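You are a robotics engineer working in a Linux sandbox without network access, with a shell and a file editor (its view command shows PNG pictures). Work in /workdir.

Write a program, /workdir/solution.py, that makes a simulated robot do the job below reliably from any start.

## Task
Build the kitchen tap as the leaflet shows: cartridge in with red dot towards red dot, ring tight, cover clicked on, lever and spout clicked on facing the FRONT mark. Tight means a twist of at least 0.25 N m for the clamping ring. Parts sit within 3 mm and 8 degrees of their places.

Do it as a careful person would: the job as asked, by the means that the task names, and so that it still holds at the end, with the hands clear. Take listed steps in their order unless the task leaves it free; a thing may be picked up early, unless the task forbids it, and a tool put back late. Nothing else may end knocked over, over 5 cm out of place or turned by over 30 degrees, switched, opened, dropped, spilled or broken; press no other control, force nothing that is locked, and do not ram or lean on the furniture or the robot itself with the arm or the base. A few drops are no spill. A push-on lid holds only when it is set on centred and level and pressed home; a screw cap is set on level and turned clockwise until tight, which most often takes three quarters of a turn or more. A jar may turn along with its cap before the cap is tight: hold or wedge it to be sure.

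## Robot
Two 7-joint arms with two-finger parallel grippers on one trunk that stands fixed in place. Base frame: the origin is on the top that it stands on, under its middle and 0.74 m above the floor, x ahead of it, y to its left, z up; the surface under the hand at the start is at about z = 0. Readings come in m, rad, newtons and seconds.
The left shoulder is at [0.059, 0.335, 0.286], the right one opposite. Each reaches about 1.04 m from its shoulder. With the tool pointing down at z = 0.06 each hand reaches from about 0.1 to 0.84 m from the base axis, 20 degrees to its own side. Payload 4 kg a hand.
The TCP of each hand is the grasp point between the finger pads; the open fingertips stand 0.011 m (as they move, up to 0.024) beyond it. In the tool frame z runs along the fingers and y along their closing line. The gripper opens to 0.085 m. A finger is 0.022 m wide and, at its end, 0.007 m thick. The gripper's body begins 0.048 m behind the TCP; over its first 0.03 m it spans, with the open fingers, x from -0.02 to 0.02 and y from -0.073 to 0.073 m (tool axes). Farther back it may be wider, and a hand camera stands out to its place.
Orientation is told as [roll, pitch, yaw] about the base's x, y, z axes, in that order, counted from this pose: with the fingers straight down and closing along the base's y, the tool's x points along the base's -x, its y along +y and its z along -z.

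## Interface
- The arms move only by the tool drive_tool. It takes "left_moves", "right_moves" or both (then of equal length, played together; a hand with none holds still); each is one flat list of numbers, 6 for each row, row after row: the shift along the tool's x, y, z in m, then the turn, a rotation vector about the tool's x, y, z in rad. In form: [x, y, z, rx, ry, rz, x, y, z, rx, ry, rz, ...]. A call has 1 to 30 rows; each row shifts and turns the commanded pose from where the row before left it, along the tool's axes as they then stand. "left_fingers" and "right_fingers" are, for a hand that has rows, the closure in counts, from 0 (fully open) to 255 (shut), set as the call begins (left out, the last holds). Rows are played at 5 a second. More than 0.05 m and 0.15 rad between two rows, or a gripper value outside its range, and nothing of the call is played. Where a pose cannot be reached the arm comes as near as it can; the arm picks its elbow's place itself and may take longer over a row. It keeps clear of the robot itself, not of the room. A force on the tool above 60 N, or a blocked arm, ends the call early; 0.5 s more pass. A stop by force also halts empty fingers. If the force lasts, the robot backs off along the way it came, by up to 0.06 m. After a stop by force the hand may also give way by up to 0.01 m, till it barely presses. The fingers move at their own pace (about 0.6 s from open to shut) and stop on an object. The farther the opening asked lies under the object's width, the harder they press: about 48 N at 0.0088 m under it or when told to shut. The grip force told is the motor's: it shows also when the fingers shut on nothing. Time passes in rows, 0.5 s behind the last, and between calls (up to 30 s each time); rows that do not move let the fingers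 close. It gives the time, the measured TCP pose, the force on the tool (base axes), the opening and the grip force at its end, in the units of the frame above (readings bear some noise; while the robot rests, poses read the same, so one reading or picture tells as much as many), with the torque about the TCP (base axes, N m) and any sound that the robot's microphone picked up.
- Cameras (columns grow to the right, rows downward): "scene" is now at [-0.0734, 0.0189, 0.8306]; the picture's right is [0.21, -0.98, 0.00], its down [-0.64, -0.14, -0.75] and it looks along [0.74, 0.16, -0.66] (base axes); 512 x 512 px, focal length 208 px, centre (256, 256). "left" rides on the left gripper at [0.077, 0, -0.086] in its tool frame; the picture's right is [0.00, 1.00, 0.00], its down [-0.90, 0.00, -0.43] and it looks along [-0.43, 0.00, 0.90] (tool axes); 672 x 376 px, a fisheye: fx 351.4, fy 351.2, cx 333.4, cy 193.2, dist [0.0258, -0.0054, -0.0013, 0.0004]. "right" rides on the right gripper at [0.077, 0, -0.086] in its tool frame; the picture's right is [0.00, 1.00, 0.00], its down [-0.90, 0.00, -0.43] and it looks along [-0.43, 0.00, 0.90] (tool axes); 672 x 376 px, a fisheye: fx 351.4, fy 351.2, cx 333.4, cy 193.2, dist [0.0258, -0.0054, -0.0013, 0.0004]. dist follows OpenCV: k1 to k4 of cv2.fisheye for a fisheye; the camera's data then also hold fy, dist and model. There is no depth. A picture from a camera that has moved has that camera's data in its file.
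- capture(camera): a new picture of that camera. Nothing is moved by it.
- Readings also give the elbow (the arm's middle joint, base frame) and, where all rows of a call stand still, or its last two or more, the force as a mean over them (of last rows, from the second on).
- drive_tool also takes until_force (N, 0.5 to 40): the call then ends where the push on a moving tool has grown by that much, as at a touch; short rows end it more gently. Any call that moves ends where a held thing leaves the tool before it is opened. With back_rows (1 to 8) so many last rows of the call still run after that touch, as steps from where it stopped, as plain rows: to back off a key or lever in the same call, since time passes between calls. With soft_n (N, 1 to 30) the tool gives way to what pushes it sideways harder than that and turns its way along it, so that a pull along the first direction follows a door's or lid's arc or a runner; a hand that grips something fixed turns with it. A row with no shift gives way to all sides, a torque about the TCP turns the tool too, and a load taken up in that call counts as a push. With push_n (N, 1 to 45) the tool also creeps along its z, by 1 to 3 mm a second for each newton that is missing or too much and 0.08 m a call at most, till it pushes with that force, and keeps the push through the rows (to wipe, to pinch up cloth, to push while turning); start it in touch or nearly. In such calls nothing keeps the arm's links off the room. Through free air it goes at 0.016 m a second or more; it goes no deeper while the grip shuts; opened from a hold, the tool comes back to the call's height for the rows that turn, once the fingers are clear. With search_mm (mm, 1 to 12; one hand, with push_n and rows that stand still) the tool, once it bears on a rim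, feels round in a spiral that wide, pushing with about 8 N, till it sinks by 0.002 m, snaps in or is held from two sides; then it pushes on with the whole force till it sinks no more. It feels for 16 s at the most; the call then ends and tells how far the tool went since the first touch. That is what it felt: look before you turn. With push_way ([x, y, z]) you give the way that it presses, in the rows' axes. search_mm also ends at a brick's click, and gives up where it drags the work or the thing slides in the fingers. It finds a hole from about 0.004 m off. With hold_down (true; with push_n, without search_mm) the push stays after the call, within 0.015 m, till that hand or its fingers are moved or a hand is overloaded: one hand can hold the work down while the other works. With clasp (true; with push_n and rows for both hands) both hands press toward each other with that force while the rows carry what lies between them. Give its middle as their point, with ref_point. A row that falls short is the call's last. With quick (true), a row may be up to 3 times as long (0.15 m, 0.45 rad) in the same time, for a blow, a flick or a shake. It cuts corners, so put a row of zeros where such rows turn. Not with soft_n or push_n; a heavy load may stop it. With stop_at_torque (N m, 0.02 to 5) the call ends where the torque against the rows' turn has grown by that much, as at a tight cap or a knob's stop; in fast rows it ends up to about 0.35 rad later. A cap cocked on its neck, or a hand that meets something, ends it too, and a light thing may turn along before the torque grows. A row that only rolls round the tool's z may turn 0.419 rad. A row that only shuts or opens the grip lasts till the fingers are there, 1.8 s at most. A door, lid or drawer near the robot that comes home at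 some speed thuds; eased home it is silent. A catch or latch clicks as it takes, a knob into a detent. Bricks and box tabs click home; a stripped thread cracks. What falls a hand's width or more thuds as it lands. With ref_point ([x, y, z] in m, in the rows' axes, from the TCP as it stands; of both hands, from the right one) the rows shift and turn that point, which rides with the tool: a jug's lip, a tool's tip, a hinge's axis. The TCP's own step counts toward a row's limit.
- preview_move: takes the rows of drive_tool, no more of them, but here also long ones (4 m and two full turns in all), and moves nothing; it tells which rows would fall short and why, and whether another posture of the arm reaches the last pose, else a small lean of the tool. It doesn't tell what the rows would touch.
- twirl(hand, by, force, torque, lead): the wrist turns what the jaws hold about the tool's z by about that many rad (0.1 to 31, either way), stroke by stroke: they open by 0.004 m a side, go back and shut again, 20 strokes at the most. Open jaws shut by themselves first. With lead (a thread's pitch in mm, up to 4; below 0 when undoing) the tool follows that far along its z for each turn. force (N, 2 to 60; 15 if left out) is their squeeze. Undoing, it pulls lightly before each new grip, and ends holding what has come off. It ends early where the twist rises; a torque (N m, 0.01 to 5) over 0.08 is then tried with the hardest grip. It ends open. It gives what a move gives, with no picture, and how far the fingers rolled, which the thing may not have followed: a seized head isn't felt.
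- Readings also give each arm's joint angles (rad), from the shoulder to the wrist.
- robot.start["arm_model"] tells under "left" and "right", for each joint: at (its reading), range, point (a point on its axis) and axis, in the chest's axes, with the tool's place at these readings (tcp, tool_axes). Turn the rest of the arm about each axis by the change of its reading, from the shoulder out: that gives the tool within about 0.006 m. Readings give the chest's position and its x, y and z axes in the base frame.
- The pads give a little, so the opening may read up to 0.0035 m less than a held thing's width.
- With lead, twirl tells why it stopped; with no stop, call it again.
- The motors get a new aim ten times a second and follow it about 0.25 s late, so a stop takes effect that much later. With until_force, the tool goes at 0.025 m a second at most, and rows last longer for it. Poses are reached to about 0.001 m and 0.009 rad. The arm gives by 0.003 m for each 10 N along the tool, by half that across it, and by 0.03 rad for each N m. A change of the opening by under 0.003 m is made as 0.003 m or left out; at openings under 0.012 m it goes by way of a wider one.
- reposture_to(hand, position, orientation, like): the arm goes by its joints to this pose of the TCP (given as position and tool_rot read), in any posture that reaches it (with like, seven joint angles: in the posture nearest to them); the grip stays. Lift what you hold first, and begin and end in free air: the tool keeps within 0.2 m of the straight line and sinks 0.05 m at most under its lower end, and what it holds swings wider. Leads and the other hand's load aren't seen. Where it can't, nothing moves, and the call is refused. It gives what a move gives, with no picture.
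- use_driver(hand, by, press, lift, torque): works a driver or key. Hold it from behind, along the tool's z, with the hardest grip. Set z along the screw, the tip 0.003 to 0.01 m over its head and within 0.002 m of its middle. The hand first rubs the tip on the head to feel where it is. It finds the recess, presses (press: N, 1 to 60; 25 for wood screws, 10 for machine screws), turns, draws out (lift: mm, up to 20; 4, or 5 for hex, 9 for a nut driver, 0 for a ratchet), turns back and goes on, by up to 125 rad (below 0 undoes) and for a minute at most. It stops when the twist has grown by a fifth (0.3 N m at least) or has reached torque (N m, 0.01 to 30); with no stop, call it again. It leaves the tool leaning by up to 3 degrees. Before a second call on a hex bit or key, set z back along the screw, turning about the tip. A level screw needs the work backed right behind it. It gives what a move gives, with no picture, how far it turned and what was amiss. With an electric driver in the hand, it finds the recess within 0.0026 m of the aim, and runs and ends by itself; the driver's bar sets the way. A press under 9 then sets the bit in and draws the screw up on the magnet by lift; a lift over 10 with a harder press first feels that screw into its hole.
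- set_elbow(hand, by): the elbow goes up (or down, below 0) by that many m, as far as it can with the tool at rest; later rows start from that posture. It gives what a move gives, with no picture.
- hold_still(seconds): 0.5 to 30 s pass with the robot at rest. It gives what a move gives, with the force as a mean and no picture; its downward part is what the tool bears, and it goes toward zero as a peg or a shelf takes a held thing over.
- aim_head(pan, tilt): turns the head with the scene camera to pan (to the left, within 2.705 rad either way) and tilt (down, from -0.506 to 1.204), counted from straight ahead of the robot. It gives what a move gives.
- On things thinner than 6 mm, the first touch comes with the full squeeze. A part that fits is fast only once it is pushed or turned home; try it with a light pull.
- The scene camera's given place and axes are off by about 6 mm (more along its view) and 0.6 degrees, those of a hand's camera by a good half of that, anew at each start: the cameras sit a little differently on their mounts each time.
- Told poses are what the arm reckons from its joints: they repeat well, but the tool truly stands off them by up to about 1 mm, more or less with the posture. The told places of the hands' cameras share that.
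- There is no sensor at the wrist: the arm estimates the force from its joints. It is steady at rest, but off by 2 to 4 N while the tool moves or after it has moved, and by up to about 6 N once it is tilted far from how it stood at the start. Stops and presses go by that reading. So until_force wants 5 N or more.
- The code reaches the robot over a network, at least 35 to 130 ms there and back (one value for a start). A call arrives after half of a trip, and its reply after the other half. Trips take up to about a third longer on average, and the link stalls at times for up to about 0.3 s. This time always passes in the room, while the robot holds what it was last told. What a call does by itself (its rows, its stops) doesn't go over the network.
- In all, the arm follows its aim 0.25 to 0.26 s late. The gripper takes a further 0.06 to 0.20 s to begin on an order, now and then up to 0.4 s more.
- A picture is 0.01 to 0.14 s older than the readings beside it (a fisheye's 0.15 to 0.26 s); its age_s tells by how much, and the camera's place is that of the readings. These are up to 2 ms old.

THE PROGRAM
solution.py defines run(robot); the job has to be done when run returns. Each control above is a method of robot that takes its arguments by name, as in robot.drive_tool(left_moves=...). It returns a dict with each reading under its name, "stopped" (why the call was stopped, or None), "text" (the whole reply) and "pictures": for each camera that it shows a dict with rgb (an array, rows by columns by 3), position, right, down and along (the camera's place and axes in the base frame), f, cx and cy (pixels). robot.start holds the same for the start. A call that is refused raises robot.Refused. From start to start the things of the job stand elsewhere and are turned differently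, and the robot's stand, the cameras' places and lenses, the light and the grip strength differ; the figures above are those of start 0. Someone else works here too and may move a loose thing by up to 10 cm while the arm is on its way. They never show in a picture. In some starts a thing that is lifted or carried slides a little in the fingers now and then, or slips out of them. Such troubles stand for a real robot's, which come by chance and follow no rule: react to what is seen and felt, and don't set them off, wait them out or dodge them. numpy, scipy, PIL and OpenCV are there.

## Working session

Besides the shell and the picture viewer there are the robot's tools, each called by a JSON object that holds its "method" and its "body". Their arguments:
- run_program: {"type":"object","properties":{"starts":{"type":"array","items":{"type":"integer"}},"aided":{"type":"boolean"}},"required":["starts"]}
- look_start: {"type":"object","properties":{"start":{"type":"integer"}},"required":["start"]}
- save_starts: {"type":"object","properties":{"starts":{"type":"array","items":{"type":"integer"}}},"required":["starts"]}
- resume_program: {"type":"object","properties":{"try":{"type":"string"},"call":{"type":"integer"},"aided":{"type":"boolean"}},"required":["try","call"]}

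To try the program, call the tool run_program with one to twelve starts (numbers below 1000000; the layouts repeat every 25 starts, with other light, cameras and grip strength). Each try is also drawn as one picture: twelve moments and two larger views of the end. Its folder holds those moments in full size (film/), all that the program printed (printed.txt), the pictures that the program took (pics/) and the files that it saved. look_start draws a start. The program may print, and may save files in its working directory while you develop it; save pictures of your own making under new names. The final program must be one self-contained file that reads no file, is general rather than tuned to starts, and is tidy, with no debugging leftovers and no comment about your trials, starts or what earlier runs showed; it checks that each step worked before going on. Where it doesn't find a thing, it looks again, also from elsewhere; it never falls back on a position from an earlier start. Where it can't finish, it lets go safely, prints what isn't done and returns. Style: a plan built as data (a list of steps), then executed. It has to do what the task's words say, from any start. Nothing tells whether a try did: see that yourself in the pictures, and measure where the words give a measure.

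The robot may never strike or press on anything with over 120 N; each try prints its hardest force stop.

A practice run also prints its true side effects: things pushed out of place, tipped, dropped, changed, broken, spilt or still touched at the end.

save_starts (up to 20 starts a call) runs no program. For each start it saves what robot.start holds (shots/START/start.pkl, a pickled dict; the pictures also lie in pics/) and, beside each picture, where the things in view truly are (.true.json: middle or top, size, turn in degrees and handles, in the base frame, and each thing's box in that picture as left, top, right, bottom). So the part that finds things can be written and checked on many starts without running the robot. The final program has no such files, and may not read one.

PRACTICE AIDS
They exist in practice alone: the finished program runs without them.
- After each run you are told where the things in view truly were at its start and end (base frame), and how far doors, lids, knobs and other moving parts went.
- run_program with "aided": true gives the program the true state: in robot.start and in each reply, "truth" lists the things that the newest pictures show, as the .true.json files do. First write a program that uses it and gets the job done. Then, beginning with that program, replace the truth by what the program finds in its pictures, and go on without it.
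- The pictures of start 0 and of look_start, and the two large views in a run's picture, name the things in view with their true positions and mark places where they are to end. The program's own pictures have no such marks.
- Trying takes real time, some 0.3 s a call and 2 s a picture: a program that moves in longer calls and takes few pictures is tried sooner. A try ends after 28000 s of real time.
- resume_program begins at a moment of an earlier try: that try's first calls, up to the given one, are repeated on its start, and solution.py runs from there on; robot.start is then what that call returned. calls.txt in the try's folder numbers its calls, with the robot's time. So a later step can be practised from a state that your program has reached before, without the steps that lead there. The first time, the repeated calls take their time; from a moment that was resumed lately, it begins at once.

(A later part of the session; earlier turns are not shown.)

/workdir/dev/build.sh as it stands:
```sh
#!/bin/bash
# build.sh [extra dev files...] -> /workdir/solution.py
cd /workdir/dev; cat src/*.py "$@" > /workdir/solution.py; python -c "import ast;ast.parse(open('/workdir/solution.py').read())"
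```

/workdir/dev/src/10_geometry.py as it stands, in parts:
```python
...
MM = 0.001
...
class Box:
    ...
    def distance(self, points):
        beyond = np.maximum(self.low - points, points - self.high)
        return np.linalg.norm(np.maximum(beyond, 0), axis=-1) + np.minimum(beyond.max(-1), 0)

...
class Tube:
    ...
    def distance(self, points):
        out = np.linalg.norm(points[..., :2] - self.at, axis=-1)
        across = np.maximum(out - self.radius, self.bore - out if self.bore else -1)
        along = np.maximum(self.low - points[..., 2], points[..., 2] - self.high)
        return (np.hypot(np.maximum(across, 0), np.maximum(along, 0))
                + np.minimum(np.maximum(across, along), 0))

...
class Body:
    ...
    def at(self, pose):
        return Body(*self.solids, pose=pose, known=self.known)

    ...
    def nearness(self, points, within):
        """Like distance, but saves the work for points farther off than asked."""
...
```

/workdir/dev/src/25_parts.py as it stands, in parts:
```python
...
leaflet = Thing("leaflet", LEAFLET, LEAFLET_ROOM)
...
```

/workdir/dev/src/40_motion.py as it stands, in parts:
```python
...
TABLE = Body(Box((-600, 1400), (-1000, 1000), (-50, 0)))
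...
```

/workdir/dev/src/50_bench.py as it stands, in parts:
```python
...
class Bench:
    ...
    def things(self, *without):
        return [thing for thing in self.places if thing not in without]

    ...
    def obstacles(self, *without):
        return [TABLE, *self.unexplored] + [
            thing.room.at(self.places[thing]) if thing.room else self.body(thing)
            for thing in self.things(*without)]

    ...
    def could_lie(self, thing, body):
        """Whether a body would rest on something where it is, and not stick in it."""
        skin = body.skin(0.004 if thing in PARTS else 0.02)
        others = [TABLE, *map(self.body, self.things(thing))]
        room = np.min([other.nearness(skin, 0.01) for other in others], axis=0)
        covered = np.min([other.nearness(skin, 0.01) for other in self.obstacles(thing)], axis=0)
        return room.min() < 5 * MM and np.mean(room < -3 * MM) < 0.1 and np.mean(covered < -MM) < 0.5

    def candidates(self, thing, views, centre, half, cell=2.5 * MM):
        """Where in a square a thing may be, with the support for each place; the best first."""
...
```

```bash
        """Both hands, the handier for a point first."""
        return sorted(self.hands, key=lambda hand: np.linalg.norm(point - hand.arm.shoulder)
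                      - 0.1 * (hand is self.hand))

    def park(self):
        """Takes the hand at work out to its own side, above everything."""
        if self.hand is None:
            return
        side = self.hand.arm.outward
        options = [(0, [shift(0.36, 0.48 * side, PARK_HEIGHT) @ turn(Z, yaw * side * DEG) @ TOOL_DOWN])
                   for yaw in (-90, -45, -135)]
        if self.hand.reach(options, self.obstacles()) is None:
            raise Setback(f"the {self.hand.side} hand finds no way aside")
        self.hand = None

    def use(self, hand):
        if self.hand is not hand:
            self.park()
            self.hand = hand
        if not hand.camera.calibrated:
            self.learn_camera()

    def look(self):
        hand = self.hand
        hand.settle()
        blinds = [gripper(hand.gap).at(hand.pose)] + [each.bodies()[0] for each in self.hands]
        return View(self.link.picture(hand.side), hand.camera, blinds)

    def views(self, target, standpoints, margin=0):
        """Pictures of a point from standpoints, or from near them where they can't be reached."""
        hand, obstacles, views = self.hand, self.obstacles(), []
        if hand.gap < FULL_GAP - 2 * MM:
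            hand.fingers(FULL_GAP)
        outward = np.arctan2(*(target - hand.arm.shoulder)[1::-1])
        for distance, lean, azimuth, *aside in standpoints:
            options = []
            for turned, farther in itertools.product((0, 20, -20, 40, -40, 65, -65), (0, 0.04, 0.1)):
                pose = hand.vantage(target + (*aside, 0), distance + margin + farther, lean * DEG,
                                    outward + (azimuth + turned) * DEG)
                if clearance(carry(pose, hand.hull()), obstacles) > 0.025:
                    options.append((abs(turned) / 10 + farther * 60, [pose]))
            if hand.reach(options, obstacles) is not None:
                views.append(self.look())
        if len(views) < 2:
            raise Setback("the hand finds no standpoints to look from")
        return views

    def learn_camera(self):
        """Calibrates the hand's camera on the slab, and then places the slab exactly."""
        bench, centre, views = self.bench, self.bench.body(slab).middle, []
        for margin in (0, 0.03):
            views += self.views(centre, SLAB_VIEWS, margin)
            balance_colours(views, bench.body(slab))
            if bench.note(slab, views[:3], centre, 0.14, 4 * MM) and calibrate(views, bench.body(slab)):
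                bench.places[slab] = bench.sight(views, slab).fit(bench.body(slab), FLAT_GIVE).pose
                balance_colours(views, bench.body(slab))
                return
        raise Setback(f"the {self.hand.side} camera could not be calibrated")

    def overview(self):
        """Finds the leaflet and the slab with the head's camera; gives the boards' poses."""
        bench, camera, ahead = self.bench, Camera(), np.array([0.45, 0, 0])
        bench.places, bench.unexplored = {}, [UNSEEN]
        for hand in self.hands:
            hand.rise(PARK_HEIGHT - hand.pose[2, 3])
        for self.hand in self.hands:
            self.park()
        bench.unexplored = []
        for pan, tilt_down in HEAD_AIMS:
            self.link.call("aim_head", pan=pan, tilt=tilt_down)
            self.hands[0].settle()
            arms = [body for hand in self.hands for body in hand.bodies()]
            views = [View(self.link.picture("scene"), camera, arms)]
            if all(thing in bench.places or bench.note(thing, views, ahead, 0.7, 6 * MM)
                   for thing in (leaflet, slab)):
                balance_colours(views, bench.body(slab))
                found = bench.candidates(any_board, views, bench.body(slab).middle, 0.55, 6 * MM)
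                boards = [body.pose for _, body in found]
                others = [pose for pose in boards if apart(pose, boards[0])[0] > 0.18]
                if others:
                    return [boards[0], others[0]]
        raise Setback("the slab, the boards and the leaflet were not all found")

    def take_stock(self):
        """Finds the slab, tells the boards apart and notes where the parts lie."""
        bench, surveys = self.bench, []
        boards = sorted(self.overview(), key=lambda pose: -pose[1, 3])
        bench.unexplored = [BOARD_ROOM.at(pose) for pose in boards]
        for pose in boards:
            views = self.survey(pose[:3, 3])
            found = bench.candidates(any_board, views, pose[:3, 3], 0.2, 4 * MM)
            if not found:
                raise Setback("a board is not where it seemed to be")
            pose = found[0][1].pose
            surveys.append((bench.sight(views).support(PEGS.at(pose)), pose, views))
        surveys.sort(key=lambda survey: survey[0])
        bench.places.update({board: pose for board, (_, pose, _) in zip(BOARDS, surveys)})
        bench.unexplored = []
        for part in PARTS:
            _, pose, views = surveys[BOARDS.index(part.board)]
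            if not bench.note(part, views, pose[:3, 3], 0.24) and part.holder is not None:
                bench.places[part] = pose @ part.holder

    def survey(self, centre):
        self.use(self.hands_for(centre)[0])
        return self.views(centre, WIDE_VIEWS)

    def examine(self, part, guess):
        """Looks closely where a part is thought to be, and notes it if it is seen there."""
        bench = self.bench
        self.use(self.hands_for(guess.middle)[0])
        size = np.linalg.norm(guess.skin(0.01) - guess.middle, axis=1).max()
        views = self.views(guess.middle, CLOSE_VIEWS, size)
        if apart(guess.pose, bench.seat(part))[0] < 0.05:
            bench.places[slab] = bench.sight(views, slab).fit(bench.body(slab), SLAB_GIVE).pose
        bench.places[part] = guess.pose
        for support, body in bench.candidates(part, views, guess.middle, size + 0.04)[:1]:
            if support > SURE and np.linalg.norm(body.middle - guess.middle) < 0.03:
                bench.places[part] = body.pose
                return True
        del bench.places[part]
        return False

    def find(self, part, near=None):
        """Notes exactly how a part lies. If it isn't where it was, it is searched for."""
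        bench = self.bench
        if part in bench.places:
            guess = bench.body(part)
            near = guess.middle
            if self.examine(part, guess):
                return
        for centre in bench.search_spots(part, bench.body(part.board).middle if near is None else near):
            try:
                views = self.survey(centre)
                bench.refresh(views, centre)
                for _, guess in bench.candidates(part, views, centre, 0.24)[:2]:
                    bench.places[part] = guess.pose
                    if self.examine(part, guess):
                        return
            except Unreachable:
                continue
        raise Missing(f"the {part.name} is nowhere to be seen")
E
python - <<'E'
p='/workdir/dev/src/60_lookout.py'; s=open(p).read()
s=s.replace('raise Setback("the hand finds no standpoints','raise Unreachable("the hand finds no standpoints')
open(p,'w').write(s)
p='/workdir/dev/src/40_motion.py'; s=open(p).read()
s=s.replace('''class Refusal(Setback):
    """The robot would not begin a move."""
''','''class Unreachable(Setback):
    """A move could not be begun."""


class Missing(Setback):
    """A thorough search has failed."""
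''').replace("Refusal","Unreachable")
open(p,'w').write(s)
p='/workdir/dev/src/30_vision.py'; s=open(p).read()
s=s.replace("def sweep(self, shape, rest, floors, symmetry=1, keep=3):","def sweep(self, shape, rest, floors, is_round, keep=5):")
s=s.replace("yaws = spread(0, 2 * np.pi / symmetry, 2.2 * self.cell / radius)","yaws = [0] if is_round else spread(0, 2 * np.pi, 2.2 * self.cell / radius)")
s=s.replace("if all(distance > radius / 2 or (angle > 1 and symmetry == 1)","if all(distance > radius / 2 or angle > 1")
open(p,'w').write(s)
E
cat > dev/src/70_fitter.py <<'E'


# ---------------------------------------------------------------------------- handling

GUARD = 12          # N: a touch that ends an approach
MOST_LEAN = 76 * DEG
HOVER = 0.06        # above a seat, a part is clear of the tap
TIGHT = 0.4         # N m
PRESSES = (12, 20, 27, 33, 39, 45, 45)


@dataclass
class Hold:
    """A grip that the hand has room for, with its opening and the poses on its way."""
    grip: Grip
    gap: float
    poses: list
    cost: float
    up: np.ndarray


def standoff(part, grip):
    """How far the tool has to draw back from a grip to be clear of the part."""
    behind = carry(inverse(grip.tool), part.shape.skin(0.004))[:, 2].min()
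    return max(0.05, finger_reach(grip.width) - behind + 0.022)


def laid(part, up, spot, yaw):
    """The pose of a part that lies on a spot with one of its own directions up."""
    body = part.shape.at(turn(Z, yaw) @ resting(up))
    return shift(spot - (*body.middle[:2], body.creases(8)[:, 2].min())) @ body.pose


class Fitter(Lookout):
    """Takes parts, turns them over, sets them in and makes them fast."""

    def __init__(self, robot):
        super().__init__(robot)
        self.clicked = set()
        self.lost_at = {}

    # ---- planning

    def hold_at(self, hand, part, pose, grip, cost=0, up=Z):
        """How a hand gets to a grip on a part that has a pose, or None."""
        tool, obstacles = pose @ grip.tool, self.bench.obstacles(part)
        way = [tool @ shift(0, 0, -back) for back in np.linspace(standoff(part, grip), 0, 6)]
        lifted = shift(0, 0, HOVER) @ tool
        poses = [way[0], tool, lifted]
        if has_room([tool, lifted], [grip.width], obstacles) and hand.postures(poses, obstacles):
            for spare in (0.024, 0.010):
                if has_room(way, [grip.width + spare], obstacles + [part.shape.at(pose)]):
                    return Hold(grip, grip.width + spare, poses, cost + 4 * (spare < 0.02), up)
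        return None

    def holds(self, hand, part, pose, grips, ups=(Z,)):
        """Holds by which a part can be taken from a pose and brought to stand with an up."""
        rated = []
        for grip in grips:
            tool, pointing = pose @ grip.tool, grip.tool[:3, 2]
            up = min(ups, key=pointing.dot)
            leans = np.arccos(np.clip([-tool[2, 2], -up @ pointing], -1, 1))
            askew = abs(tool[2, 1]) + abs(up @ grip.tool[:3, 1])
            if leans.max() < MOST_LEAN and askew < 0.45:
                rated.append((grip.cost + 4 * leans @ leans + 10 * askew, grip, up))
        for cost, grip, up in sorted(rated, key=lambda each: each[0]):
            hold = self.hold_at(hand, part, pose, grip, cost, up)
            if hold:
                yield hold

    def seatings(self, hand, part, grip):
        """The tool's poses above the seat and at it, for each turn that will do."""
        obstacles = self.bench.obstacles(part)
        for angle in around(12) if part.is_round else [0]:
            poses = [self.bench.seat(part) @ turn(Z, angle) @ shift(0, 0, height) @ grip.tool
                     for height in (HOVER, part.entry - 4 * MM)]
            if has_room(poses, [grip.width], obstacles) and hand.postures(poses, obstacles):
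                yield poses

    def rests(self, hand, part, grip, up, near):
        """Poses to set a part down in, from which it can be taken on again."""
        others = self.bench.obstacles(part)
        for spot, yaw in itertools.product(self.bench.free_spots(part, near)[:6], around(8)):
            pose = laid(part, up, spot, yaw)
            body = part.shape.at(pose)
            if (clearance(body.skin(0.006) + 0.006 * Z, others) > 0.005
                    and self.hold_at(hand, part, pose, grip)
                    and any(self.holds(hand, part, pose, part.grips + part.handles))):
                yield pose

    # ---- taking and letting go

    def take(self, part, holds):
        """Closes the hand on a part by the easiest of the holds."""
        hand, bench = self.hand, self.bench
        choice = hand.reach([(hold.cost, hold.poses) for hold in holds], self.obstacles())
        if choice is None:
            raise Unreachable(f"the hand finds no way to the {part.name}")
        grip = holds[choice].grip
        hand.fingers(holds[choice].gap)
        sight = bench.sight([self.look()], part)
        body = sight.fit(bench.body(part), CLOSE_GIVE)
        if sight.support(body) < LIKELY:
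            raise Setback(f"the {part.name} is no longer where it was")
        bench.places[part] = body.pose
        if hand.slide(body.pose @ grip.tool, until_force=GUARD):
            raise Setback(f"the hand met something on its way to the {part.name}")
        hand.line_up(body.pose @ grip.tool)
        hand.fingers(0)
        if not -4 * MM < hand.gap - grip.width < 2.5 * MM:
            raise Setback(f"the fingers missed the {part.name}")
        hand.load = Load(part, inverse(grip.tool), grip.width)

    def lift(self):
        del self.bench.places[self.hand.load.part]
        self.hand.rise(HOVER)

    def release(self):
        hand = self.hand
        load, hand.load = hand.load, None
        self.bench.places[load.part] = hand.pose @ load.hold
        hand.fingers(load.width + 0.012)
        return load

    def let_go(self):
        if self.hand.load:
            load = self.release()
            self.hand.slide(self.hand.pose @ shift(0, 0, -standoff(load.part, load.grip)))

    def check_hold(self, view):
        """Measures how the part sits between the fingers; it may have slid."""
        hand, load = self.hand, self.hand.load
        sight, expected = self.bench.sight([view], load.part), hand.held
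        pivot = hand.pose @ shift(0, 0, finger_reach(load.width) - 5 * MM)
        slides = [pivot @ shift(across, 0, along) @ turn(Y, angle) @ inverse(pivot)
                  for across, along, angle in grid((-4 * MM, 0, 4 * MM), np.arange(-4, 9, 4) * MM,
                                                   (-9 * DEG, 0, 9 * DEG))]
        steady = sight.fit(expected, GRIP_GIVE, pivot)
        slid = sight.best_fit([expected.at(slide @ expected.pose) for slide in slides], SLIDE_GIVE, pivot)
        body = slid if sight.support(slid) > 1.15 * sight.support(steady) else steady
        if sight.support(body) < LIKELY:
            raise Setback(f"it is not clear how the {load.part.name} sits in the hand")
        load.hold = inverse(hand.pose) @ body.pose

    def set_down(self, poses):
        """Lets go of the held part in the first of the poses that the hand gets to."""
        hand, load = self.hand, self.hand.load
        for pose in poses:
            path = [shift(0, 0, height) @ pose @ load.grip.tool for height in (HOVER, 0)]
            if hand.reach([(0, path)], self.obstacles(load.part)) is not None:
                with contextlib.suppress(Unclear):
                    self.check_hold(self.look())
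                hand.line_up(shift(0, 0, HOVER - 0.02) @ pose @ load.grip.tool)
                hand.slide(shift(0, 0, -MM) @ pose @ load.grip.tool, 0.004, until_force=GUARD)
                return self.let_go()
        raise Unreachable(f"there is no place to set the {load.part.name} down")

    def fetch(self, part):
        """Lifts a part by a grip that it can be fitted with. Tells whether there is one."""
        pose = self.bench.places[part]
        for hand in self.hands_for(pose[:3, 3]):
            holds = [hold for hold in itertools.islice(self.holds(hand, part, pose, part.grips), 12)
                     if any(self.seatings(hand, part, hold.grip))]
            if holds:
                self.use(hand)
                self.take(part, holds)
                self.lift()
                return True
        return False

    def turn_over(self, part):
        """Sets a part down on a free spot: upright, or else a quarter turn nearer to that."""
        pose = self.bench.places[part]
        for ups, hand in itertools.product(part.stands, self.hands_for(pose[:3, 3])):
            for hold in itertools.islice(self.holds(hand, part, pose, part.handles, ups), 6):
                rests = list(itertools.islice(self.rests(hand, part, hold.grip, hold.up, pose[:3, 3]), 4))
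                if rests:
                    self.use(hand)
                    self.take(part, [hold])
                    self.lift()
                    return self.set_down(rests)
        raise Unreachable(f"the {part.name} lies where it can't be taken")

    # ---- fitting

    def over_seat(self, height):
        load = self.hand.load
        return self.bench.seat(load.part) @ shift(0, 0, height) @ load.grip.tool

    def held_height(self):
        return self.bench.offset(self.hand.load.part, self.hand.held.pose)[1]

    def aim(self):
        """Measures the held part and the slab anew, in one picture."""
        hand, bench = self.hand, self.bench
        view = self.look()
        self.check_hold(view)
        sight = bench.sight([view], slab, hand.load.part, *bench.fitted,
                            more=[hand.held, *map(bench.body, bench.fitted)])
        body = sight.fit(bench.body(slab), SLAB_GIVE, bench.seat(hand.load.part))
        if sight.support(body) < LIKELY:
            raise Setback("the slab is no longer where it was")
        bench.places[slab] = body.pose

    def insert(self, part):
        """Carries the held part to the tap and enters it."""
        hand, load = self.hand, self.hand.load
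        options = [(0, poses) for poses in self.seatings(hand, part, load.grip)]
        choice = hand.reach(options, self.obstacles(part))
        if choice is None:
            raise Unreachable(f"the hand finds no way to the tap with the {part.name}")
        load.hold = inverse(options[choice][1][0]) @ self.bench.seat(part) @ shift(0, 0, HOVER)
        self.aim()
        for _ in range(3):
            hand.line_up(self.over_seat(max(self.held_height(), part.entry + 4 * MM)))
            hand.slide(self.over_seat(part.entry + 4 * MM), until_force=GUARD)
            self.aim()
            hand.line_up(self.over_seat(part.entry + 2.5 * MM))
            hand.slide(self.over_seat(part.entry - 5 * MM), 0.002, until_force=GUARD)
            hand.settle()
            if self.held_height() > part.entry - 2.5 * MM:
                hand.bear_down(10, search_mm=3)
            if self.held_height() < part.entry - 2.5 * MM:
                return
            hand.bear_down(1)
            hand.rise(0.008)
            self.aim()
        raise Setback(f"the {part.name} does not enter")

    def press(self, part):
        """Pushes harder and harder till the part clicks or, if it has no click, is down."""
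        hand, snaps = self.hand, self.link.snaps
        for force in PRESSES:
            hand.bear_down(force, soft_n=3)
            if self.link.snaps > snaps:
                self.clicked.add(part)
                break
            if not part.clicks and force > 25 and self.held_height() < MM:
                break
        hand.bear_down(1, seconds=2)

    def regrip(self, part):
        """Makes sure that the hand holds a part that has entered, and from above."""
        if self.hand.load and tilt(self.hand.pose @ TOOL_DOWN) > 25 * DEG:
            self.let_go()
            self.find(part)
        if not self.hand.load:
            if not self.bench.has_entered(part):
                raise Setback(f"the {part.name} has come out again")
            holds = self.holds(self.hand, part, self.bench.places[part], part.grips)
            self.take(part, list(itertools.islice(holds, 12)))
            self.hand.slide(self.over_seat(self.held_height()))

    def push_home(self, part):
        """Pushes a part home in the grip that holds it."""
        self.regrip(part)
        self.press(part)
        self.let_go()

    def press_home(self, part, gap):
        """Presses a part home with the fingertips on its top."""
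        hand, bench = self.hand, self.bench
        self.let_go()
        hand.fingers(gap)
        top = bench.body(part).skin(0.004)[:, 2].max() + finger_reach(gap)
        options = [(0, [shift(bench.seat(part)[:2, 3], top + above) @ turn(Z, yaw) @ TOOL_DOWN
                        for above in (0.035, 0.002)])
                   for yaw in heading(hand.pose @ TOOL_DOWN) + around(4)]
        choice = hand.reach(options, self.obstacles())
        if choice is None:
            raise Unreachable(f"the hand finds no way onto the {part.name}")
        hand.slide(options[choice][1][1], until_force=GUARD)
        self.press(part)
        hand.rise(0.04)

    def screw_tight(self, part):
        """Turns a part down its thread till the twist is well above what counts as tight."""
        hand = self.hand
        self.regrip(part)
        hand.bear_down(6, soft_n=3)
        hand.bear_down(1)
        height = self.held_height()
        self.release()
        grips = [self.bench.seat(part) @ turn(Z, angle) @ shift(0, 0, height) @ part.grips[0].tool
                 for angle in around(72)]
        hand.line_up(min(grips, key=lambda pose: apart(pose, hand.pose)[1]))
        stopped = hand.do("twirl", hand=hand.side, by=31, force=25, torque=TIGHT, lead=1.5)
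        hand.rise(0.05)
        self.bench.places[part] = self.bench.seat(part)
        if "torque asked for" not in str(stopped):
            raise Setback(f"the {part.name} is not tight yet")

    def inspect(self, part):
        """Makes sure that a part is at its place, and fast."""
        self.find(part)
        aside, height, angle = self.bench.offset(part, self.bench.places[part])
        if np.hypot(aside, height) > 2.3 * MM or angle > 5 * DEG:
            raise Setback(f"the {part.name} is {np.hypot(aside, height) / MM:.1f} mm and "
                          f"{angle / DEG:.0f} degrees off its place")
        if part.clicks and part not in self.clicked:
            raise Setback(f"the {part.name} has not clicked")

    def recover(self, setback):
        """Leaves the hand empty and in free air."""
        hand = self.hand
        if isinstance(setback, Slip):
            self.bench.places.pop(setback.part, None)
            self.lost_at[setback.part] = setback.body.middle
        if hand is None:
            return
        if hand.load:
            self.put_away()
        if clearance(carry(hand.pose, hand.hull()), self.obstacles()) < 0.02:
            hand.fingers(hand.gap + 0.012)
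            hand.slide(hand.pose @ shift(0, 0, -0.06))

    def put_away(self):
        hand, load, bench = self.hand, self.hand.load, self.bench
        part, near = load.part, hand.held.middle
        hand.bear_down(1, seconds=0.4)
        if part in bench.places or self.held_height() < part.entry - 2.5 * MM > bench.offset(part, hand.held.pose)[0]:
            return self.let_go()
        hand.rise(0.04)
        up = min((up for ups in part.stands for up in ups), key=load.grip.tool[:3, 2].dot)
        holder = [] if part.holder is None else [bench.places[part.board] @ part.holder]
        self.set_down(itertools.chain(self.rests(hand, part, load.grip, up, near), holder))
E
cat > dev/src/80_plan.py <<'E'


# ---------------------------------------------------------------------------- the plan

@dataclass
class Step:
    goal: str
    part: Part
    fasten: Callable
    options: dict = field(default_factory=dict)


PLAN = [
    Step("cartridge in, red dot towards red dot", cartridge, Fitter.push_home),
    Step("clamping ring tight", ring, Fitter.screw_tight),
    Step("cover clicked on", cover, Fitter.press_home, {"gap": 0.031}),
    Step("lever clicked on, facing FRONT", lever, Fitter.press_home, {"gap": 0}),
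    Step("spout clicked in, facing FRONT", spout, Fitter.push_home),
]
ATTEMPTS = 10


def perform(fitter, step):
    """Takes a part from wherever it is to being fast in its place."""
    part, bench = step.part, fitter.bench
    for _ in range(4):
        fitter.find(part, fitter.lost_at.pop(part, None))
        if bench.has_entered(part):
            break
        fitter.clicked.discard(part)
        if fitter.fetch(part):
            fitter.insert(part)
            break
        fitter.turn_over(part)
    else:
        raise Setback(f"the {part.name} will not stand upright")
    step.fasten(fitter, part, **step.options)
    fitter.inspect(part)
    bench.fitted.append(part)


def persist(fitter, action, *arguments):
    """Tries an action till it works. Tells whether it did."""
    trouble = None
    for _ in range(ATTEMPTS):
        try:
            if trouble:
                fitter.recover(trouble)
            action(fitter, *arguments)
            return True
        except Setback as setback:
            print(f"Setback: {setback}")
            if isinstance(setback, Missing) and isinstance(trouble, Missing):
                break
            trouble = setback
    return False


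def withdraw(fitter):
    fitter.recover(None)
    fitter.park()


def run(robot):
    fitter = Fitter(robot)
    left_to_do = list(PLAN)
    if persist(fitter, Fitter.take_stock):
        while left_to_do and persist(fitter, perform, left_to_do[0]):
            print(f"Done: {left_to_do.pop(0).goal}")
    persist(fitter, withdraw)
    for step in left_to_do:
        print(f"NOT done: {step.goal}")
E
python - <<'E'
p='/workdir/dev/src/40_motion.py'; s=open(p).read()
s=s.replace('''    hold: np.ndarray
    width: float
''','''    hold: np.ndarray
    width: float

    @property
    def grip(self):
        return Grip(inverse(self.hold), self.width)
''')
s=s.replace('''class Missing(Setback):''','''class Unclear(Setback):
    """A picture does not show what it should."""


class Missing(Setback):''')
open(p,'w').write(s)
p='/workdir/dev/src/70_fitter.py'; s=open(p).read()
s=s.replace('raise Setback(f"it is not clear how','raise Unclear(f"it is not clear how')
open(p,'w').write(s)
p='/workdir/dev/src/10_geometry.py'; s=open(p).read()
s=s.replace("import functools\n","import contextlib\nimport functools\n")
open(p,'w').write(s)
E
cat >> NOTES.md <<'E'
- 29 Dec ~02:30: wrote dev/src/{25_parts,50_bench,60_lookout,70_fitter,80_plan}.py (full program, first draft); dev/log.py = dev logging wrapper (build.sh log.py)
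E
cat > dev/log.py <<'E'


# ---- dev logging
import pickle, time, traceback
_LOG=[]; _F=[None]; _T0=time.process_time(); _AID=[False]; _TRUE={}
_NAMES={'cartridge':'tap cartridge','clamping ring':'clamping ring','cover':'tap cover','lever':'tap lever','spout':'tap spout','slab':'tap slab'}
def _t(): return f"[{_F[0].link.readings['t']:.0f}s c{_F[0].link.calls}]"
def _p(P): return f"({P[0,3]*1e3:.1f},{P[1,3]*1e3:.1f},{P[2,3]*1e3:.1f}) y{heading(P)/DEG:.1f} t{tilt(P)/DEG:.1f}"
def _w(P): v=twist(P); return '['+' '.join(f'{x:.1f}' for x in np.r_[v[:3]/MM,v[3:]/DEG])+']'
def _note(*a): _LOG.append(('text',' '.join(map(str,(_t(),*a)))))
def _wrap(cls,name,after=None,before=None):
    f=getattr(cls,name)
    def g(self,*a,**k):
        s=before(self,*a,**k) if before else None
        r=f(self,*a,**k)
        if after: after(self,r,s,*a,**k)
        return r
    setattr(cls,name,g)
Link.calls=0
def _call(self,r,s,control,**k):
    self.calls+=1
    if r['stopped'] or 'heard' in r['text']: _note('  !',control,str(r['stopped'])[:110],[l for l in r['text'].splitlines() if 'heard' in l])
_wrap(Link,'call',_call)
def _picture(self,camera):
    r=self.robot.capture(camera=camera); self.calls+=1
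    for x in r.get('truth') or []: _TRUE[x['name']]=x
    return r['pictures'][camera]
Link.picture=_picture
def _look(self,v,s):
    h=self.hand
    _LOG.append(('view',dict(call=self.link.calls,side=h.side,pic=v.picture,tool=h.pose,gap=h.gap,mount=h.camera.mount.copy(),balance=h.camera.balance.copy(),
        load=h.load and (h.load.part.name,h.load.hold.copy()),places={t.name:self.bench.body(t).pose for t in self.bench.places},truth=dict(_TRUE),by=traceback.extract_stack()[-4].name+'/'+traceback.extract_stack()[-3].name)))
_wrap(Lookout,'look',_look)
_wrap(Bench,'candidates',lambda self,r,s,thing,views,*a:_note('cand',thing.name,f'{time.process_time()-s:.1f}s',*[f'{sp:.2f} {_p(b.pose)}' for sp,b in r[:2]]),lambda *a:time.process_time())
_wrap(Lookout,'learn_camera',lambda self,r,s:_note('camera',self.hand.side,_w(self.hand.camera.mount),'slab',_p(self.bench.places[slab])))
_wrap(Fitter,'take',lambda self,r,s,part,holds:_note('took',part.name,self.hand.side,f'gap {self.hand.gap*1e3:.1f} lean {tilt(self.hand.pose@TOOL_DOWN)/DEG:.0f} hover-fit',_w(inverse(s)@self.bench.places[part]),len(holds),'holds'),lambda self,part,holds:self.bench.places[part])
def _hold(self,r,s,view):
    h=self.hand; _note('hold',_w(h.load.hold@inverse(s)),f'support {self.bench.sight([view],h.load.part).support(h.held):.2f}')
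_wrap(Fitter,'check_hold',_hold,lambda self,view:self.hand.load.hold)
_wrap(Fitter,'aim',lambda self,r,s:_note('  seat',_w(inverse(s)@self.bench.seat(self.hand.load.part)),f'h {self.held_height()*1e3:.1f}'),lambda self:self.bench.seat(self.hand.load.part))
def _bear(self,r,s,force,seconds=1,**k):
    f=_F[0]; off=_w(inverse(f.bench.seat(self.load.part))@self.held.pose) if self.load else f'tips {(self.pose[2,3]-finger_reach(self.gap))*1e3:.1f}'
    _note('  bear',force,*k,self.reading('ft_force'),off)
_wrap(Hand,'bear_down',_bear)
_wrap(Fitter,'insert',lambda self,r,s,part:_note('entered',part.name,_w(inverse(self.bench.seat(part))@self.hand.held.pose),self.hand.reading('ft_force')))
_wrap(Lookout,'examine',lambda self,r,s,part,guess:r and apart(self.bench.seat(part),self.bench.places[part])[0]<.05 and _note('seen',part.name,_w(inverse(self.bench.seat(part))@self.bench.places[part])))
_wrap(Fitter,'turn_over',None,lambda self,part:print(_t(),'turn over',part.name,_p(self.bench.places[part])))
_wrap(Fitter,'recover',None,lambda self,s:s and (print(_t()),_note('SETBACK',s)))
_wrap(Fitter,'__init__',lambda self,r,s,robot:_F.__setitem__(0,self))
_run=run
def run(robot):
    try: _run(robot)
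    finally:
        print(_t(),f'cpu {time.process_time()-_T0:.0f}s')
        open('log.txt','w').write('\n'.join(x for k,x in _LOG if k=='text')+'\n')
        pickle.dump([x for k,x in _LOG if k=='view'],open('views.pkl','wb'))
E
dev/build.sh log.py; python -m pyflakes solution.py 2>&1 | head; wc -l solution.py
```

```text
python3.13: No module named pyflakes
1959 solution.py
```

{"method": "run_program", "body": {"starts": [41], "aided": true}}

```text
start 41: the program ran to its end; ended at 717 s after 268 calls; force stops 0; side effects: none; picture: runs/018_start41/film.png
truly, at the start (base frame, m): tap slab middle [0.507, -0.007, 0.047], turned 94.0 degrees; tap cartridge middle [0.518, -0.305, 0.052], turned 95.0 degrees; clamping ring middle [0.511, -0.221, 0.016], turned 95.0 degrees; tap cover middle [0.415, -0.271, 0.018], turned 95.0 degrees; tap lever middle [0.44, 0.199, 0.029], turned 85.0 degrees; tap spout middle [0.46, 0.288, 0.08], turned 85.0 degrees; valve parts board middle [0.46, -0.267, 0.009], turned 95.0 degrees; spout parts board middle [0.46, 0.243, 0.018], turned 85.0 degrees; tap leaflet middle [0.192, 0.003, 0.133], turned 89.0 degrees
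truly, at the end (base frame, m): tap slab middle [0.507, -0.007, 0.047], turned 94.0 degrees; tap cartridge middle [0.518, -0.305, 0.052], turned 95.0 degrees; clamping ring middle [0.511, -0.221, 0.016], turned 95.0 degrees; tap cover middle [0.415, -0.271, 0.018], turned 95.0 degrees; tap lever middle [0.44, 0.199, 0.029], turned 85.0 degrees; tap spout middle [0.46, 0.288, 0.08], turned 85.0 degrees
Setback: a board is not where it seemed to be
[88s c35]
Setback: a board is not where it seemed to be
[196s c79]
Setback: a board is not where it seemed to be
[233s c95]
Setback: a board is not where it seemed to be
[310s c121]
Setback: a board is not where it seemed to be
[382s c147]
Setback: a board is not where it seemed to be
[419s c163]
Setback: a board is not where it seemed to be
[496s c189]
Setback: a board is not where it seemed to be
[567s c215]
Setback: a board is not where it seemed to be
[640s c241]
Setback: a board is not where it seemed to be
NOT done: cartridge in, red dot towards red dot
NOT done: clamping ring tight
NOT done: cover clicked on
NOT done: lever clicked on, facing FRONT
NOT done: spout clicked in, facing FRONT
[717s c268] cpu 84s
```

```bash
cd /workdir; head -20 runs/018_start41/log.txt; python - <<'E'
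p='/workdir/dev/src/50_bench.py'; s=open(p).read()
s=s.replace('''        others = [TABLE, *map(self.body, self.things(thing))]
        room = np.min([other.nearness(skin, 0.01) for other in others], axis=0)
        covered = np.min([other.nearness(skin, 0.01) for other in self.obstacles(thing)], axis=0)
        return room.min() < 5 * MM and np.mean(room < -3 * MM) < 0.1 and np.mean(covered < -MM) < 0.5
''','''        others = [TABLE, *map(self.body, self.things(thing))]
        room = np.min([other.nearness(skin, 0.01) for other in others], axis=0)
        printed = leaflet in self.things(thing) and np.mean(
            leaflet.room.at(self.places[leaflet]).distance(skin) < 0) > 0.5
        return room.min() < 5 * MM and np.mean(room < -3 * MM) < 0.1 and not printed
''')
open(p,'w').write(s)
E
dev/build.sh log.py
```

```text
[26s c7] cand leaflet 2.2s 0.62 (194.4,6.1,-1.4) y89.0 t0.7 0.59 (194.6,6.1,-0.7) y89.1 t0.2
[26s c7] cand slab 1.0s 0.37 (510.7,-4.9,-0.1) y94.3 t0.0
[26s c7] cand board 0.6s 0.53 (462.8,245.6,0.2) y86.2 t0.1 0.49 (461.8,-264.7,0.1) y95.1 t0.0
[65s c25] cand slab 2.6s 0.24 (505.7,-10.7,-1.4) y95.3 t0.9
[65s c25] camera left [1.2 4.1 4.3 -0.0 -0.2 0.3] slab (505.7,-8.0,0.5) y94.1 t0.1
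[88s c35] cand board 2.0s
[88s c35] SETBACK a board is not where it seemed to be
[105s c42] cand leaflet 2.3s 0.62 (194.4,6.1,-1.3) y89.0 t0.7 0.59 (194.6,6.1,-0.7) y89.1 t0.2
[105s c42] cand slab 1.1s 0.37 (510.6,-4.9,-0.1) y94.4 t0.0
[105s c42] cand board 0.7s 0.54 (463.0,245.6,0.2) y86.2 t0.1 0.49 (461.8,-264.8,0.1) y95.1 t0.0
[131s c51] cand board 2.0s 0.28 (434.5,275.0,1.9) y174.4 t0.1 0.25 (428.6,212.8,1.6) y-5.7 t0.2
[171s c70] cand slab 2.6s 0.41 (506.3,-9.0,-0.1) y95.0 t0.4
[171s c70] camera right [-1.0 1.8 0.3 0.3 -0.0 -0.0] slab (506.3,-7.8,0.2) y94.6 t0.2
[196s c79] cand board 1.6s
[196s c79] SETBACK a board is not where it seemed to be
[208s c86] cand leaflet 2.1s 0.62 (194.4,6.2,-1.3) y89.0 t0.7 0.60 (194.5,6.2,-0.7) y89.1 t0.3
[208s c86] cand slab 1.0s 0.37 (510.6,-4.9,-0.1) y94.4 t0.0
[208s c86] cand board 0.6s 0.54 (463.2,245.7,0.2) y86.2 t0.1 0.49 (461.9,-264.6,0.1) y95.2 t0.0
[233s c95] cand board 1.3s
[233s c95] SETBACK a board is not where it seemed to be
```

{"method": "run_program", "body": {"starts": [41], "aided": true}}

```text
start 41: the program ran to its end; ended at 1716 s after 675 calls; force stops 0; side effects: none; picture: runs/019_start41/film.png
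truly, at the start (base frame, m): tap slab middle [0.507, -0.007, 0.047], turned 94.0 degrees; tap cartridge middle [0.518, -0.305, 0.052], turned 95.0 degrees; clamping ring middle [0.511, -0.221, 0.016], turned 95.0 degrees; tap cover middle [0.415, -0.271, 0.018], turned 95.0 degrees; tap lever middle [0.44, 0.199, 0.029], turned 85.0 degrees; tap spout middle [0.46, 0.288, 0.08], turned 85.0 degrees; valve parts board middle [0.46, -0.267, 0.009], turned 95.0 degrees; spout parts board middle [0.46, 0.243, 0.018], turned 85.0 degrees; tap leaflet middle [0.192, 0.003, 0.133], turned 89.0 degrees
truly, at the end (base frame, m): tap slab middle [0.507, -0.007, 0.047], turned 94.0 degrees; tap cartridge middle [0.483, 0.044, 0.088], turned 94.0 degrees; tap cover middle [0.483, 0.043, 0.095], turned 100.0 degrees; tap lever middle [0.509, 0.042, 0.086], turned 94.0 degrees; tap spout middle [0.459, 0.287, 0.08], turned 85.0 degrees
Setback: the cartridge is 3.6 mm and 2 degrees off its place
[277s c124]
Done: cartridge in, red dot towards red dot
Setback: the clamping ring is not tight yet
[497s c218]
Done: clamping ring tight
Done: cover clicked on
Setback: the lever is nowhere to be seen
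[1234s c530]
Setback: the lever is nowhere to be seen
NOT done: lever clicked on, facing FRONT
NOT done: spout clicked in, facing FRONT
[1716s c675] cpu 326s
```

```bash
cd /workdir; cut -c1-170 runs/019_start41/log.txt | head -150
```

```text
[26s c7] cand leaflet 2.3s 0.62 (194.5,6.1,-1.4) y89.0 t0.7 0.59 (194.6,6.1,-0.7) y89.1 t0.2
[26s c7] cand slab 1.1s 0.37 (510.5,-4.9,-0.2) y94.4 t0.0
[26s c7] cand board 0.6s 0.53 (462.8,245.6,0.2) y86.2 t0.0 0.50 (461.9,-264.7,0.1) y95.1 t0.0
[65s c25] cand slab 2.6s 0.25 (509.3,-11.3,2.3) y94.5 t0.1
[65s c25] camera left [1.7 4.0 4.3 -0.0 -0.3 0.4] slab (505.6,-7.9,0.5) y94.0 t0.1
[88s c35] cand board 2.2s 0.48 (459.9,241.8,-0.8) y84.2 t0.1 0.24 (426.7,213.5,-0.4) y-5.4 t0.1
[129s c54] cand slab 2.4s 0.41 (505.6,-8.9,-0.5) y94.8 t0.5
[129s c54] camera right [-1.4 1.9 0.6 0.3 0.0 0.0] slab (506.3,-7.6,0.3) y94.5 t0.2
[153s c63] cand board 1.9s 0.61 (458.9,-267.6,-0.3) y94.8 t0.1
[153s c63] cand cartridge 4.2s 0.48 (517.2,-305.3,18.2) y94.2 t0.2
[153s c63] cand clamping ring 2.7s 0.76 (510.2,-221.7,8.5) y0.0 t0.6
[153s c63] cand cover 3.3s 0.66 (414.2,-271.9,9.1) y-0.0 t0.5 0.29 (281.2,-211.4,57.8) y-94.8 t88.0
[153s c63] cand lever 8.4s 0.44 (399.4,201.7,17.7) y84.9 t3.2 0.27 (288.0,182.3,52.5) y-2.8 t88.3
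[153s c63] cand spout 6.0s 0.49 (394.1,293.6,8.8) y84.2 t2.9
[192s c69] cand cartridge 2.5s 0.48 (517.4,-305.3,18.4) y94.2 t0.3
[212s c83] took cartridge right gap 10.1 lean 1 hover-fit [-0.0 -0.0 -0.2 -0.3 0.5 0.1] 8 holds
[221s c89] hold [-0.5 -0.5 4.0 0.0 0.8 -0.3] support 0.56
[221s c89]   seat [-0.6 -0.3 -0.4 -0.0 -0.0 0.0] h 56.4
[233s c100] hold [-0.3 0.0 -0.0 -0.0 0.1 -0.0] support 0.56
[233s c100]   seat [-0.5 -0.1 -0.0 0.1 -0.1 -0.0] h 42.8
[250s c111]   ! drive_tool stopped in row 5 (right hand): it sank and bears again, or is held from two sides; the commanded pose is now t []
[250s c111]   bear 10 search_mm [0.  0.5 0.2] [1.3 -0.7 31.0 -0.7 -0.3 1.9]
[250s c111] entered cartridge [1.3 -0.7 31.0 -0.7 -0.3 1.9] [0.  0.5 0.2]
[252s c112]   bear 12 soft_n [-1.8 -1.1 11.3] [1.3 -0.7 30.9 -0.7 -0.1 1.9]
[253s c113]   bear 20 soft_n [ 0.2 -0.6 11.9] [1.9 -1.4 20.9 -0.9 -0.3 2.0]
[255s c114]   bear 27 soft_n [-0.4 -2.5 13. ] [1.6 -1.2 0.9 -0.9 -0.3 2.0]
[258s c115]   bear 1 [ 3.3  1.6 -0.1] [1.6 -1.2 0.8 -0.9 -0.3 2.0]
[277s c124] cand cartridge 3.2s 0.44 (482.7,43.1,58.0) y96.3 t0.5
[277s c124] seen cartridge [0.3 -0.3 3.5 0.2 0.4 1.8]
[277s c124] SETBACK the cartridge is 3.6 mm and 2 degrees off its place
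[297s c130] cand cartridge 3.2s 0.46 (482.7,42.7,57.9) y96.3 t0.9
[297s c130] seen cartridge [0.0 -0.3 3.4 0.1 0.9 1.8]
[316s c144] took cartridge right gap 10.1 lean 1 hover-fit [0.4 0.2 -0.0 0.0 0.0 -0.2] 8 holds
[319s c146]   bear 12 soft_n [-0.6 -2.5 12.3] [0.5 -0.2 3.1 -0.0 -0.0 -0.2]
[320s c147]   bear 20 soft_n [ 0.1 -3.1 19.4] [0.7 -1.1 -0.1 -0.3 -0.2 -0.3]
[322s c148]   bear 27 soft_n [ 1.7 -1.5 25.6] [0.7 -1.7 -0.2 -0.6 -0.3 -0.3]
[325s c149]   bear 1 [6.  3.3 1.2] [0.3 -0.7 -0.1 -0.3 -0.2 -0.3]
[345s c158] cand cartridge 2.7s 0.45 (481.8,44.0,53.9) y94.3 t1.1
[345s c158] seen cartridge [1.3 0.6 -0.2 0.3 -1.2 -0.2]
[363s c164] cand clamping ring 1.5s 0.68 (510.6,-221.5,9.5) y0.1 t0.5
[382s c178] took clamping ring right gap 45.6 lean 1 hover-fit [-0.0 0.1 0.1 -0.2 0.1 -0.0] 12 holds
[391s c184] hold [0.2 -0.5 0.0 0.6 -0.6 0.0] support 0.43
[391s c184]   seat [-0.7 -0.1 -0.4 0.0 0.0 0.0] h 60.5
[404s c195] hold [-0.3 0.1 -0.3 0.2 1.0 0.0] support 0.46
[404s c195]   seat [-0.2 0.0 0.2 -0.0 -0.1 -0.1] h 13.5
[417s c205] entered clamping ring [0.7 0.3 5.2 -0.0 -0.2 0.0] [1.  2.9 2.5]
[419s c206]   bear 6 soft_n [0.2 1.9 5.4] [0.7 0.3 5.2 -0.0 -0.2 0.0]
[420s c207]   bear 1 [1.5 3.3 0.5] [0.7 0.3 5.2 -0.0 -0.2 0.0]
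[497s c218] SETBACK the clamping ring is not tight yet
[514s c225] cand clamping ring 1.5s 0.55 (482.4,42.9,87.4) y94.5 t0.9
[514s c225] seen clamping ring [-0.1 -0.3 0.9 -0.7 0.4 -0.0]
[533s c239] took clamping ring right gap 45.6 lean 1 hover-fit [-0.2 0.1 -0.0 0.2 -0.1 -0.0] 12 holds
[536s c241]   bear 6 soft_n [-0.9 -0.9  5.8] [-0.1 -0.6 1.6 -0.3 0.0 -0.1]
[537s c242]   bear 1 [1.9 0.4 1.4] [-0.1 -0.6 1.6 -0.3 0.0 -0.1]
[564s c252]   ! twirl the twist at the wrist rose to the torque asked for []
[580s c260] cand clamping ring 1.6s 0.54 (482.5,42.7,86.7) y94.7 t1.0
[580s c260] seen clamping ring [-0.3 -0.2 -0.1 -0.3 0.6 -0.1]
[595s c266] cand cover 1.9s 0.50 (414.3,-271.2,9.6) y-0.0 t0.5
[615s c280] took cover right gap 51.5 lean 0 hover-fit [0.2 -0.2 -0.2 0.0 0.1 0.0] 12 holds
[624s c286] hold [-0.3 -0.4 -0.0 0.2 -0.7 0.0] support 0.47
[624s c286]   seat [-0.8 -0.2 -1.2 -0.0 -0.1 -0.2] h 60.9
[638s c297] hold [-0.3 0.2 -0.5 0.1 1.4 -0.0] support 0.46
[638s c297]   seat [-0.1 -0.3 0.3 0.0 -0.1 -0.0] h 17.9
[651s c307] entered cover [0.2 -0.0 8.0 0.1 -0.1 -0.2] [1.5 0.6 1.6]
[659s c313]   bear 12 soft_n [-1.2 -3.1 10.8] tips 105.0
[660s c314]   bear 20 soft_n [-2.4 -4.7 20.6] tips 104.6
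[662s c315]   ! drive_tool None ['heard: snap']
[662s c315]   bear 27 soft_n [-0.7 -3.4 26.4] tips 103.4
[665s c316]   bear 1 [-0.5 -0.7  1.8] tips 106.5
[683s c324] cand cover 2.4s 0.70 (482.5,42.7,86.5) y94.5 t0.8
[683s c324] seen cover [-0.1 -0.2 -0.0 -0.7 0.2 -0.1]
[710s c333] cand lever 4.4s 0.41 (400.2,201.3,18.6) y84.5 t3.1 0.30 (402.5,237.5,11.3) y82.9 t66.5
[736s c349] took lever left gap 26.3 lean 3 hover-fit [0.2 0.0 0.0 -0.1 -0.2 -0.2] 4 holds
[741s c353] hold [-2.5 0.7 4.2 2.0 -2.1 0.0] support 0.60
[741s c353]   seat [-0.5 0.6 -0.8 -0.1 0.1 -0.4] h 56.3
[754s c364] hold [-0.1 -0.1 0.0 -0.1 0.0 -0.1] support 0.63
[754s c364]   seat [0.3 0.1 0.3 -0.1 0.0 -0.0] h 20.9
[767s c374] entered lever [-0.5 0.3 13.3 0.1 0.2 -0.1] [-1.5 -0.2  2.7]
[775s c380]   bear 12 soft_n [-3.2  1.1 12.9] tips 133.9
[777s c381]   bear 20 soft_n [-2.7  0.9 19.5] tips 133.8
[778s c382]   bear 27 soft_n [-3.2  0.8 25.4] tips 133.5
[780s c383]   bear 33 soft_n [-2.5  2.9 33.4] tips 133.2
[782s c384]   bear 39 soft_n [-1.9  1.7 38.3] tips 133.0
[783s c385]   bear 45 soft_n [-2.1  0.4 44. ] tips 132.5
[785s c386]   bear 45 soft_n [-4.4 -0.1 44.2] tips 131.8
[788s c387]   bear 1 [-1.9 -0.1  2.1] tips 132.2
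[806s c395] cand lever 4.7s
[832s c404] cand lever 7.4s 0.30 (281.8,61.8,34.1) y177.8 t111.8 0.22 (275.9,115.3,30.8) y-89.4 t89.5
[852s c410] cand lever 3.4s 0.21 (283.0,103.5,49.4) y3.3 t92.7
[870s c417] cand lever 3.5s
[894s c426] cand lever 7.3s 0.25 (298.8,192.5,48.7) y94.0 t96.6 0.21 (471.9,72.2,47.3) y93.7 t106.3
[914s c432] cand lever 3.5s
[936s c440] cand lever 4.8s 0.26 (471.1,72.7,47.1) y94.4 t108.0 0.21 (502.3,7.3,50.9) y160.4 t78.1
[969s c450] cand lever 7.1s 0.24 (485.1,-110.9,60.0) y168.0 t168.2
[990s c456] cand lever 5.0s 0.21 (568.0,-13.4,62.6) y106.5 t171.5
[1022s c466] cand lever 8.3s 0.24 (588.4,66.6,43.2) y10.8 t68.3 0.21 (531.7,62.6,36.6) y-22.3 t18.3
[1044s c472] cand lever 4.7s
[1065s c478] cand lever 5.6s
[1091s c487] cand lever 7.2s
[1130s c497] cand lever 7.5s 0.27 (287.9,-114.6,29.3) y-12.9 t11.7 0.27 (279.1,-18.2,33.4) y179.7 t94.7
[1148s c503] cand lever 3.8s
[1162s c509] cand lever 4.1s 0.26 (273.9,-77.5,30.2) y-176.5 t100.3
[1189s c518] cand lever 8.8s 0.22 (568.4,-24.0,55.9) y-173.0 t179.2 0.21 (578.8,-16.7,58.3) y-80.9 t171.6
[1212s c524] cand lever 5.4s 0.31 (550.5,62.4,45.4) y4.4 t80.0 0.21 (571.0,-24.3,56.9) y-163.4 t172.5
[1234s c530] cand lever 5.6s 0.32 (551.7,53.4,50.3) y9.3 t83.9 0.22 (579.3,-17.2,55.9) y-56.2 t176.0
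[1234s c530] SETBACK the lever is nowhere to be seen
[1268s c540] cand lever 7.9s 0.26 (295.5,193.0,47.3) y93.2 t95.0 0.21 (515.3,95.2,61.3) y-68.2 t168.5
[1288s c546] cand lever 3.5s
[1310s c554] cand lever 4.8s 0.20 (528.7,61.5,48.0) y-37.2 t77.3
[1336s c563] cand lever 6.9s 0.26 (282.7,126.0,44.0) y176.8 t92.2 0.24 (287.5,-5.9,35.1) y173.1 t106.7
[1356s c569] cand lever 3.3s
[1370s c575] cand lever 3.4s
[1402s c585] cand lever 7.1s 0.28 (556.2,-93.9,54.7) y-84.6 t101.2 0.25 (482.5,-98.7,49.2) y88.3 t100.1
[1423s c591] cand lever 4.4s 0.24 (557.7,-94.2,61.1) y-90.2 t115.4 0.21 (469.8,-87.8,49.6) y-169.1 t83.7
[1443s c597] cand lever 4.5s 0.22 (564.7,-14.3,34.9) y10.8 t13.4 0.21 (552.1,-5.0,47.3) y-85.6 t86.2
[1475s c607] cand lever 7.9s 0.26 (566.3,21.7,56.3) y170.1 t104.0 0.21 (573.9,94.6,33.7) y-4.5 t14.5
[1496s c613] cand lever 4.8s
[1517s c619] cand lever 5.0s
[1542s c628] cand lever 6.8s
[1578s c637] cand lever 6.0s
[1616s c648] cand lever 6.9s
[1654s c659] cand lever 7.7s 0.22 (293.9,48.4,40.1) y74.5 t89.0
[1675s c665] cand lever 3.9s 0.21 (284.9,112.2,38.1) y-1.3 t3.1 0.21 (273.0,113.6,46.6) y-87.0 t84.4
[1699s c674] cand lever 8.7s
```

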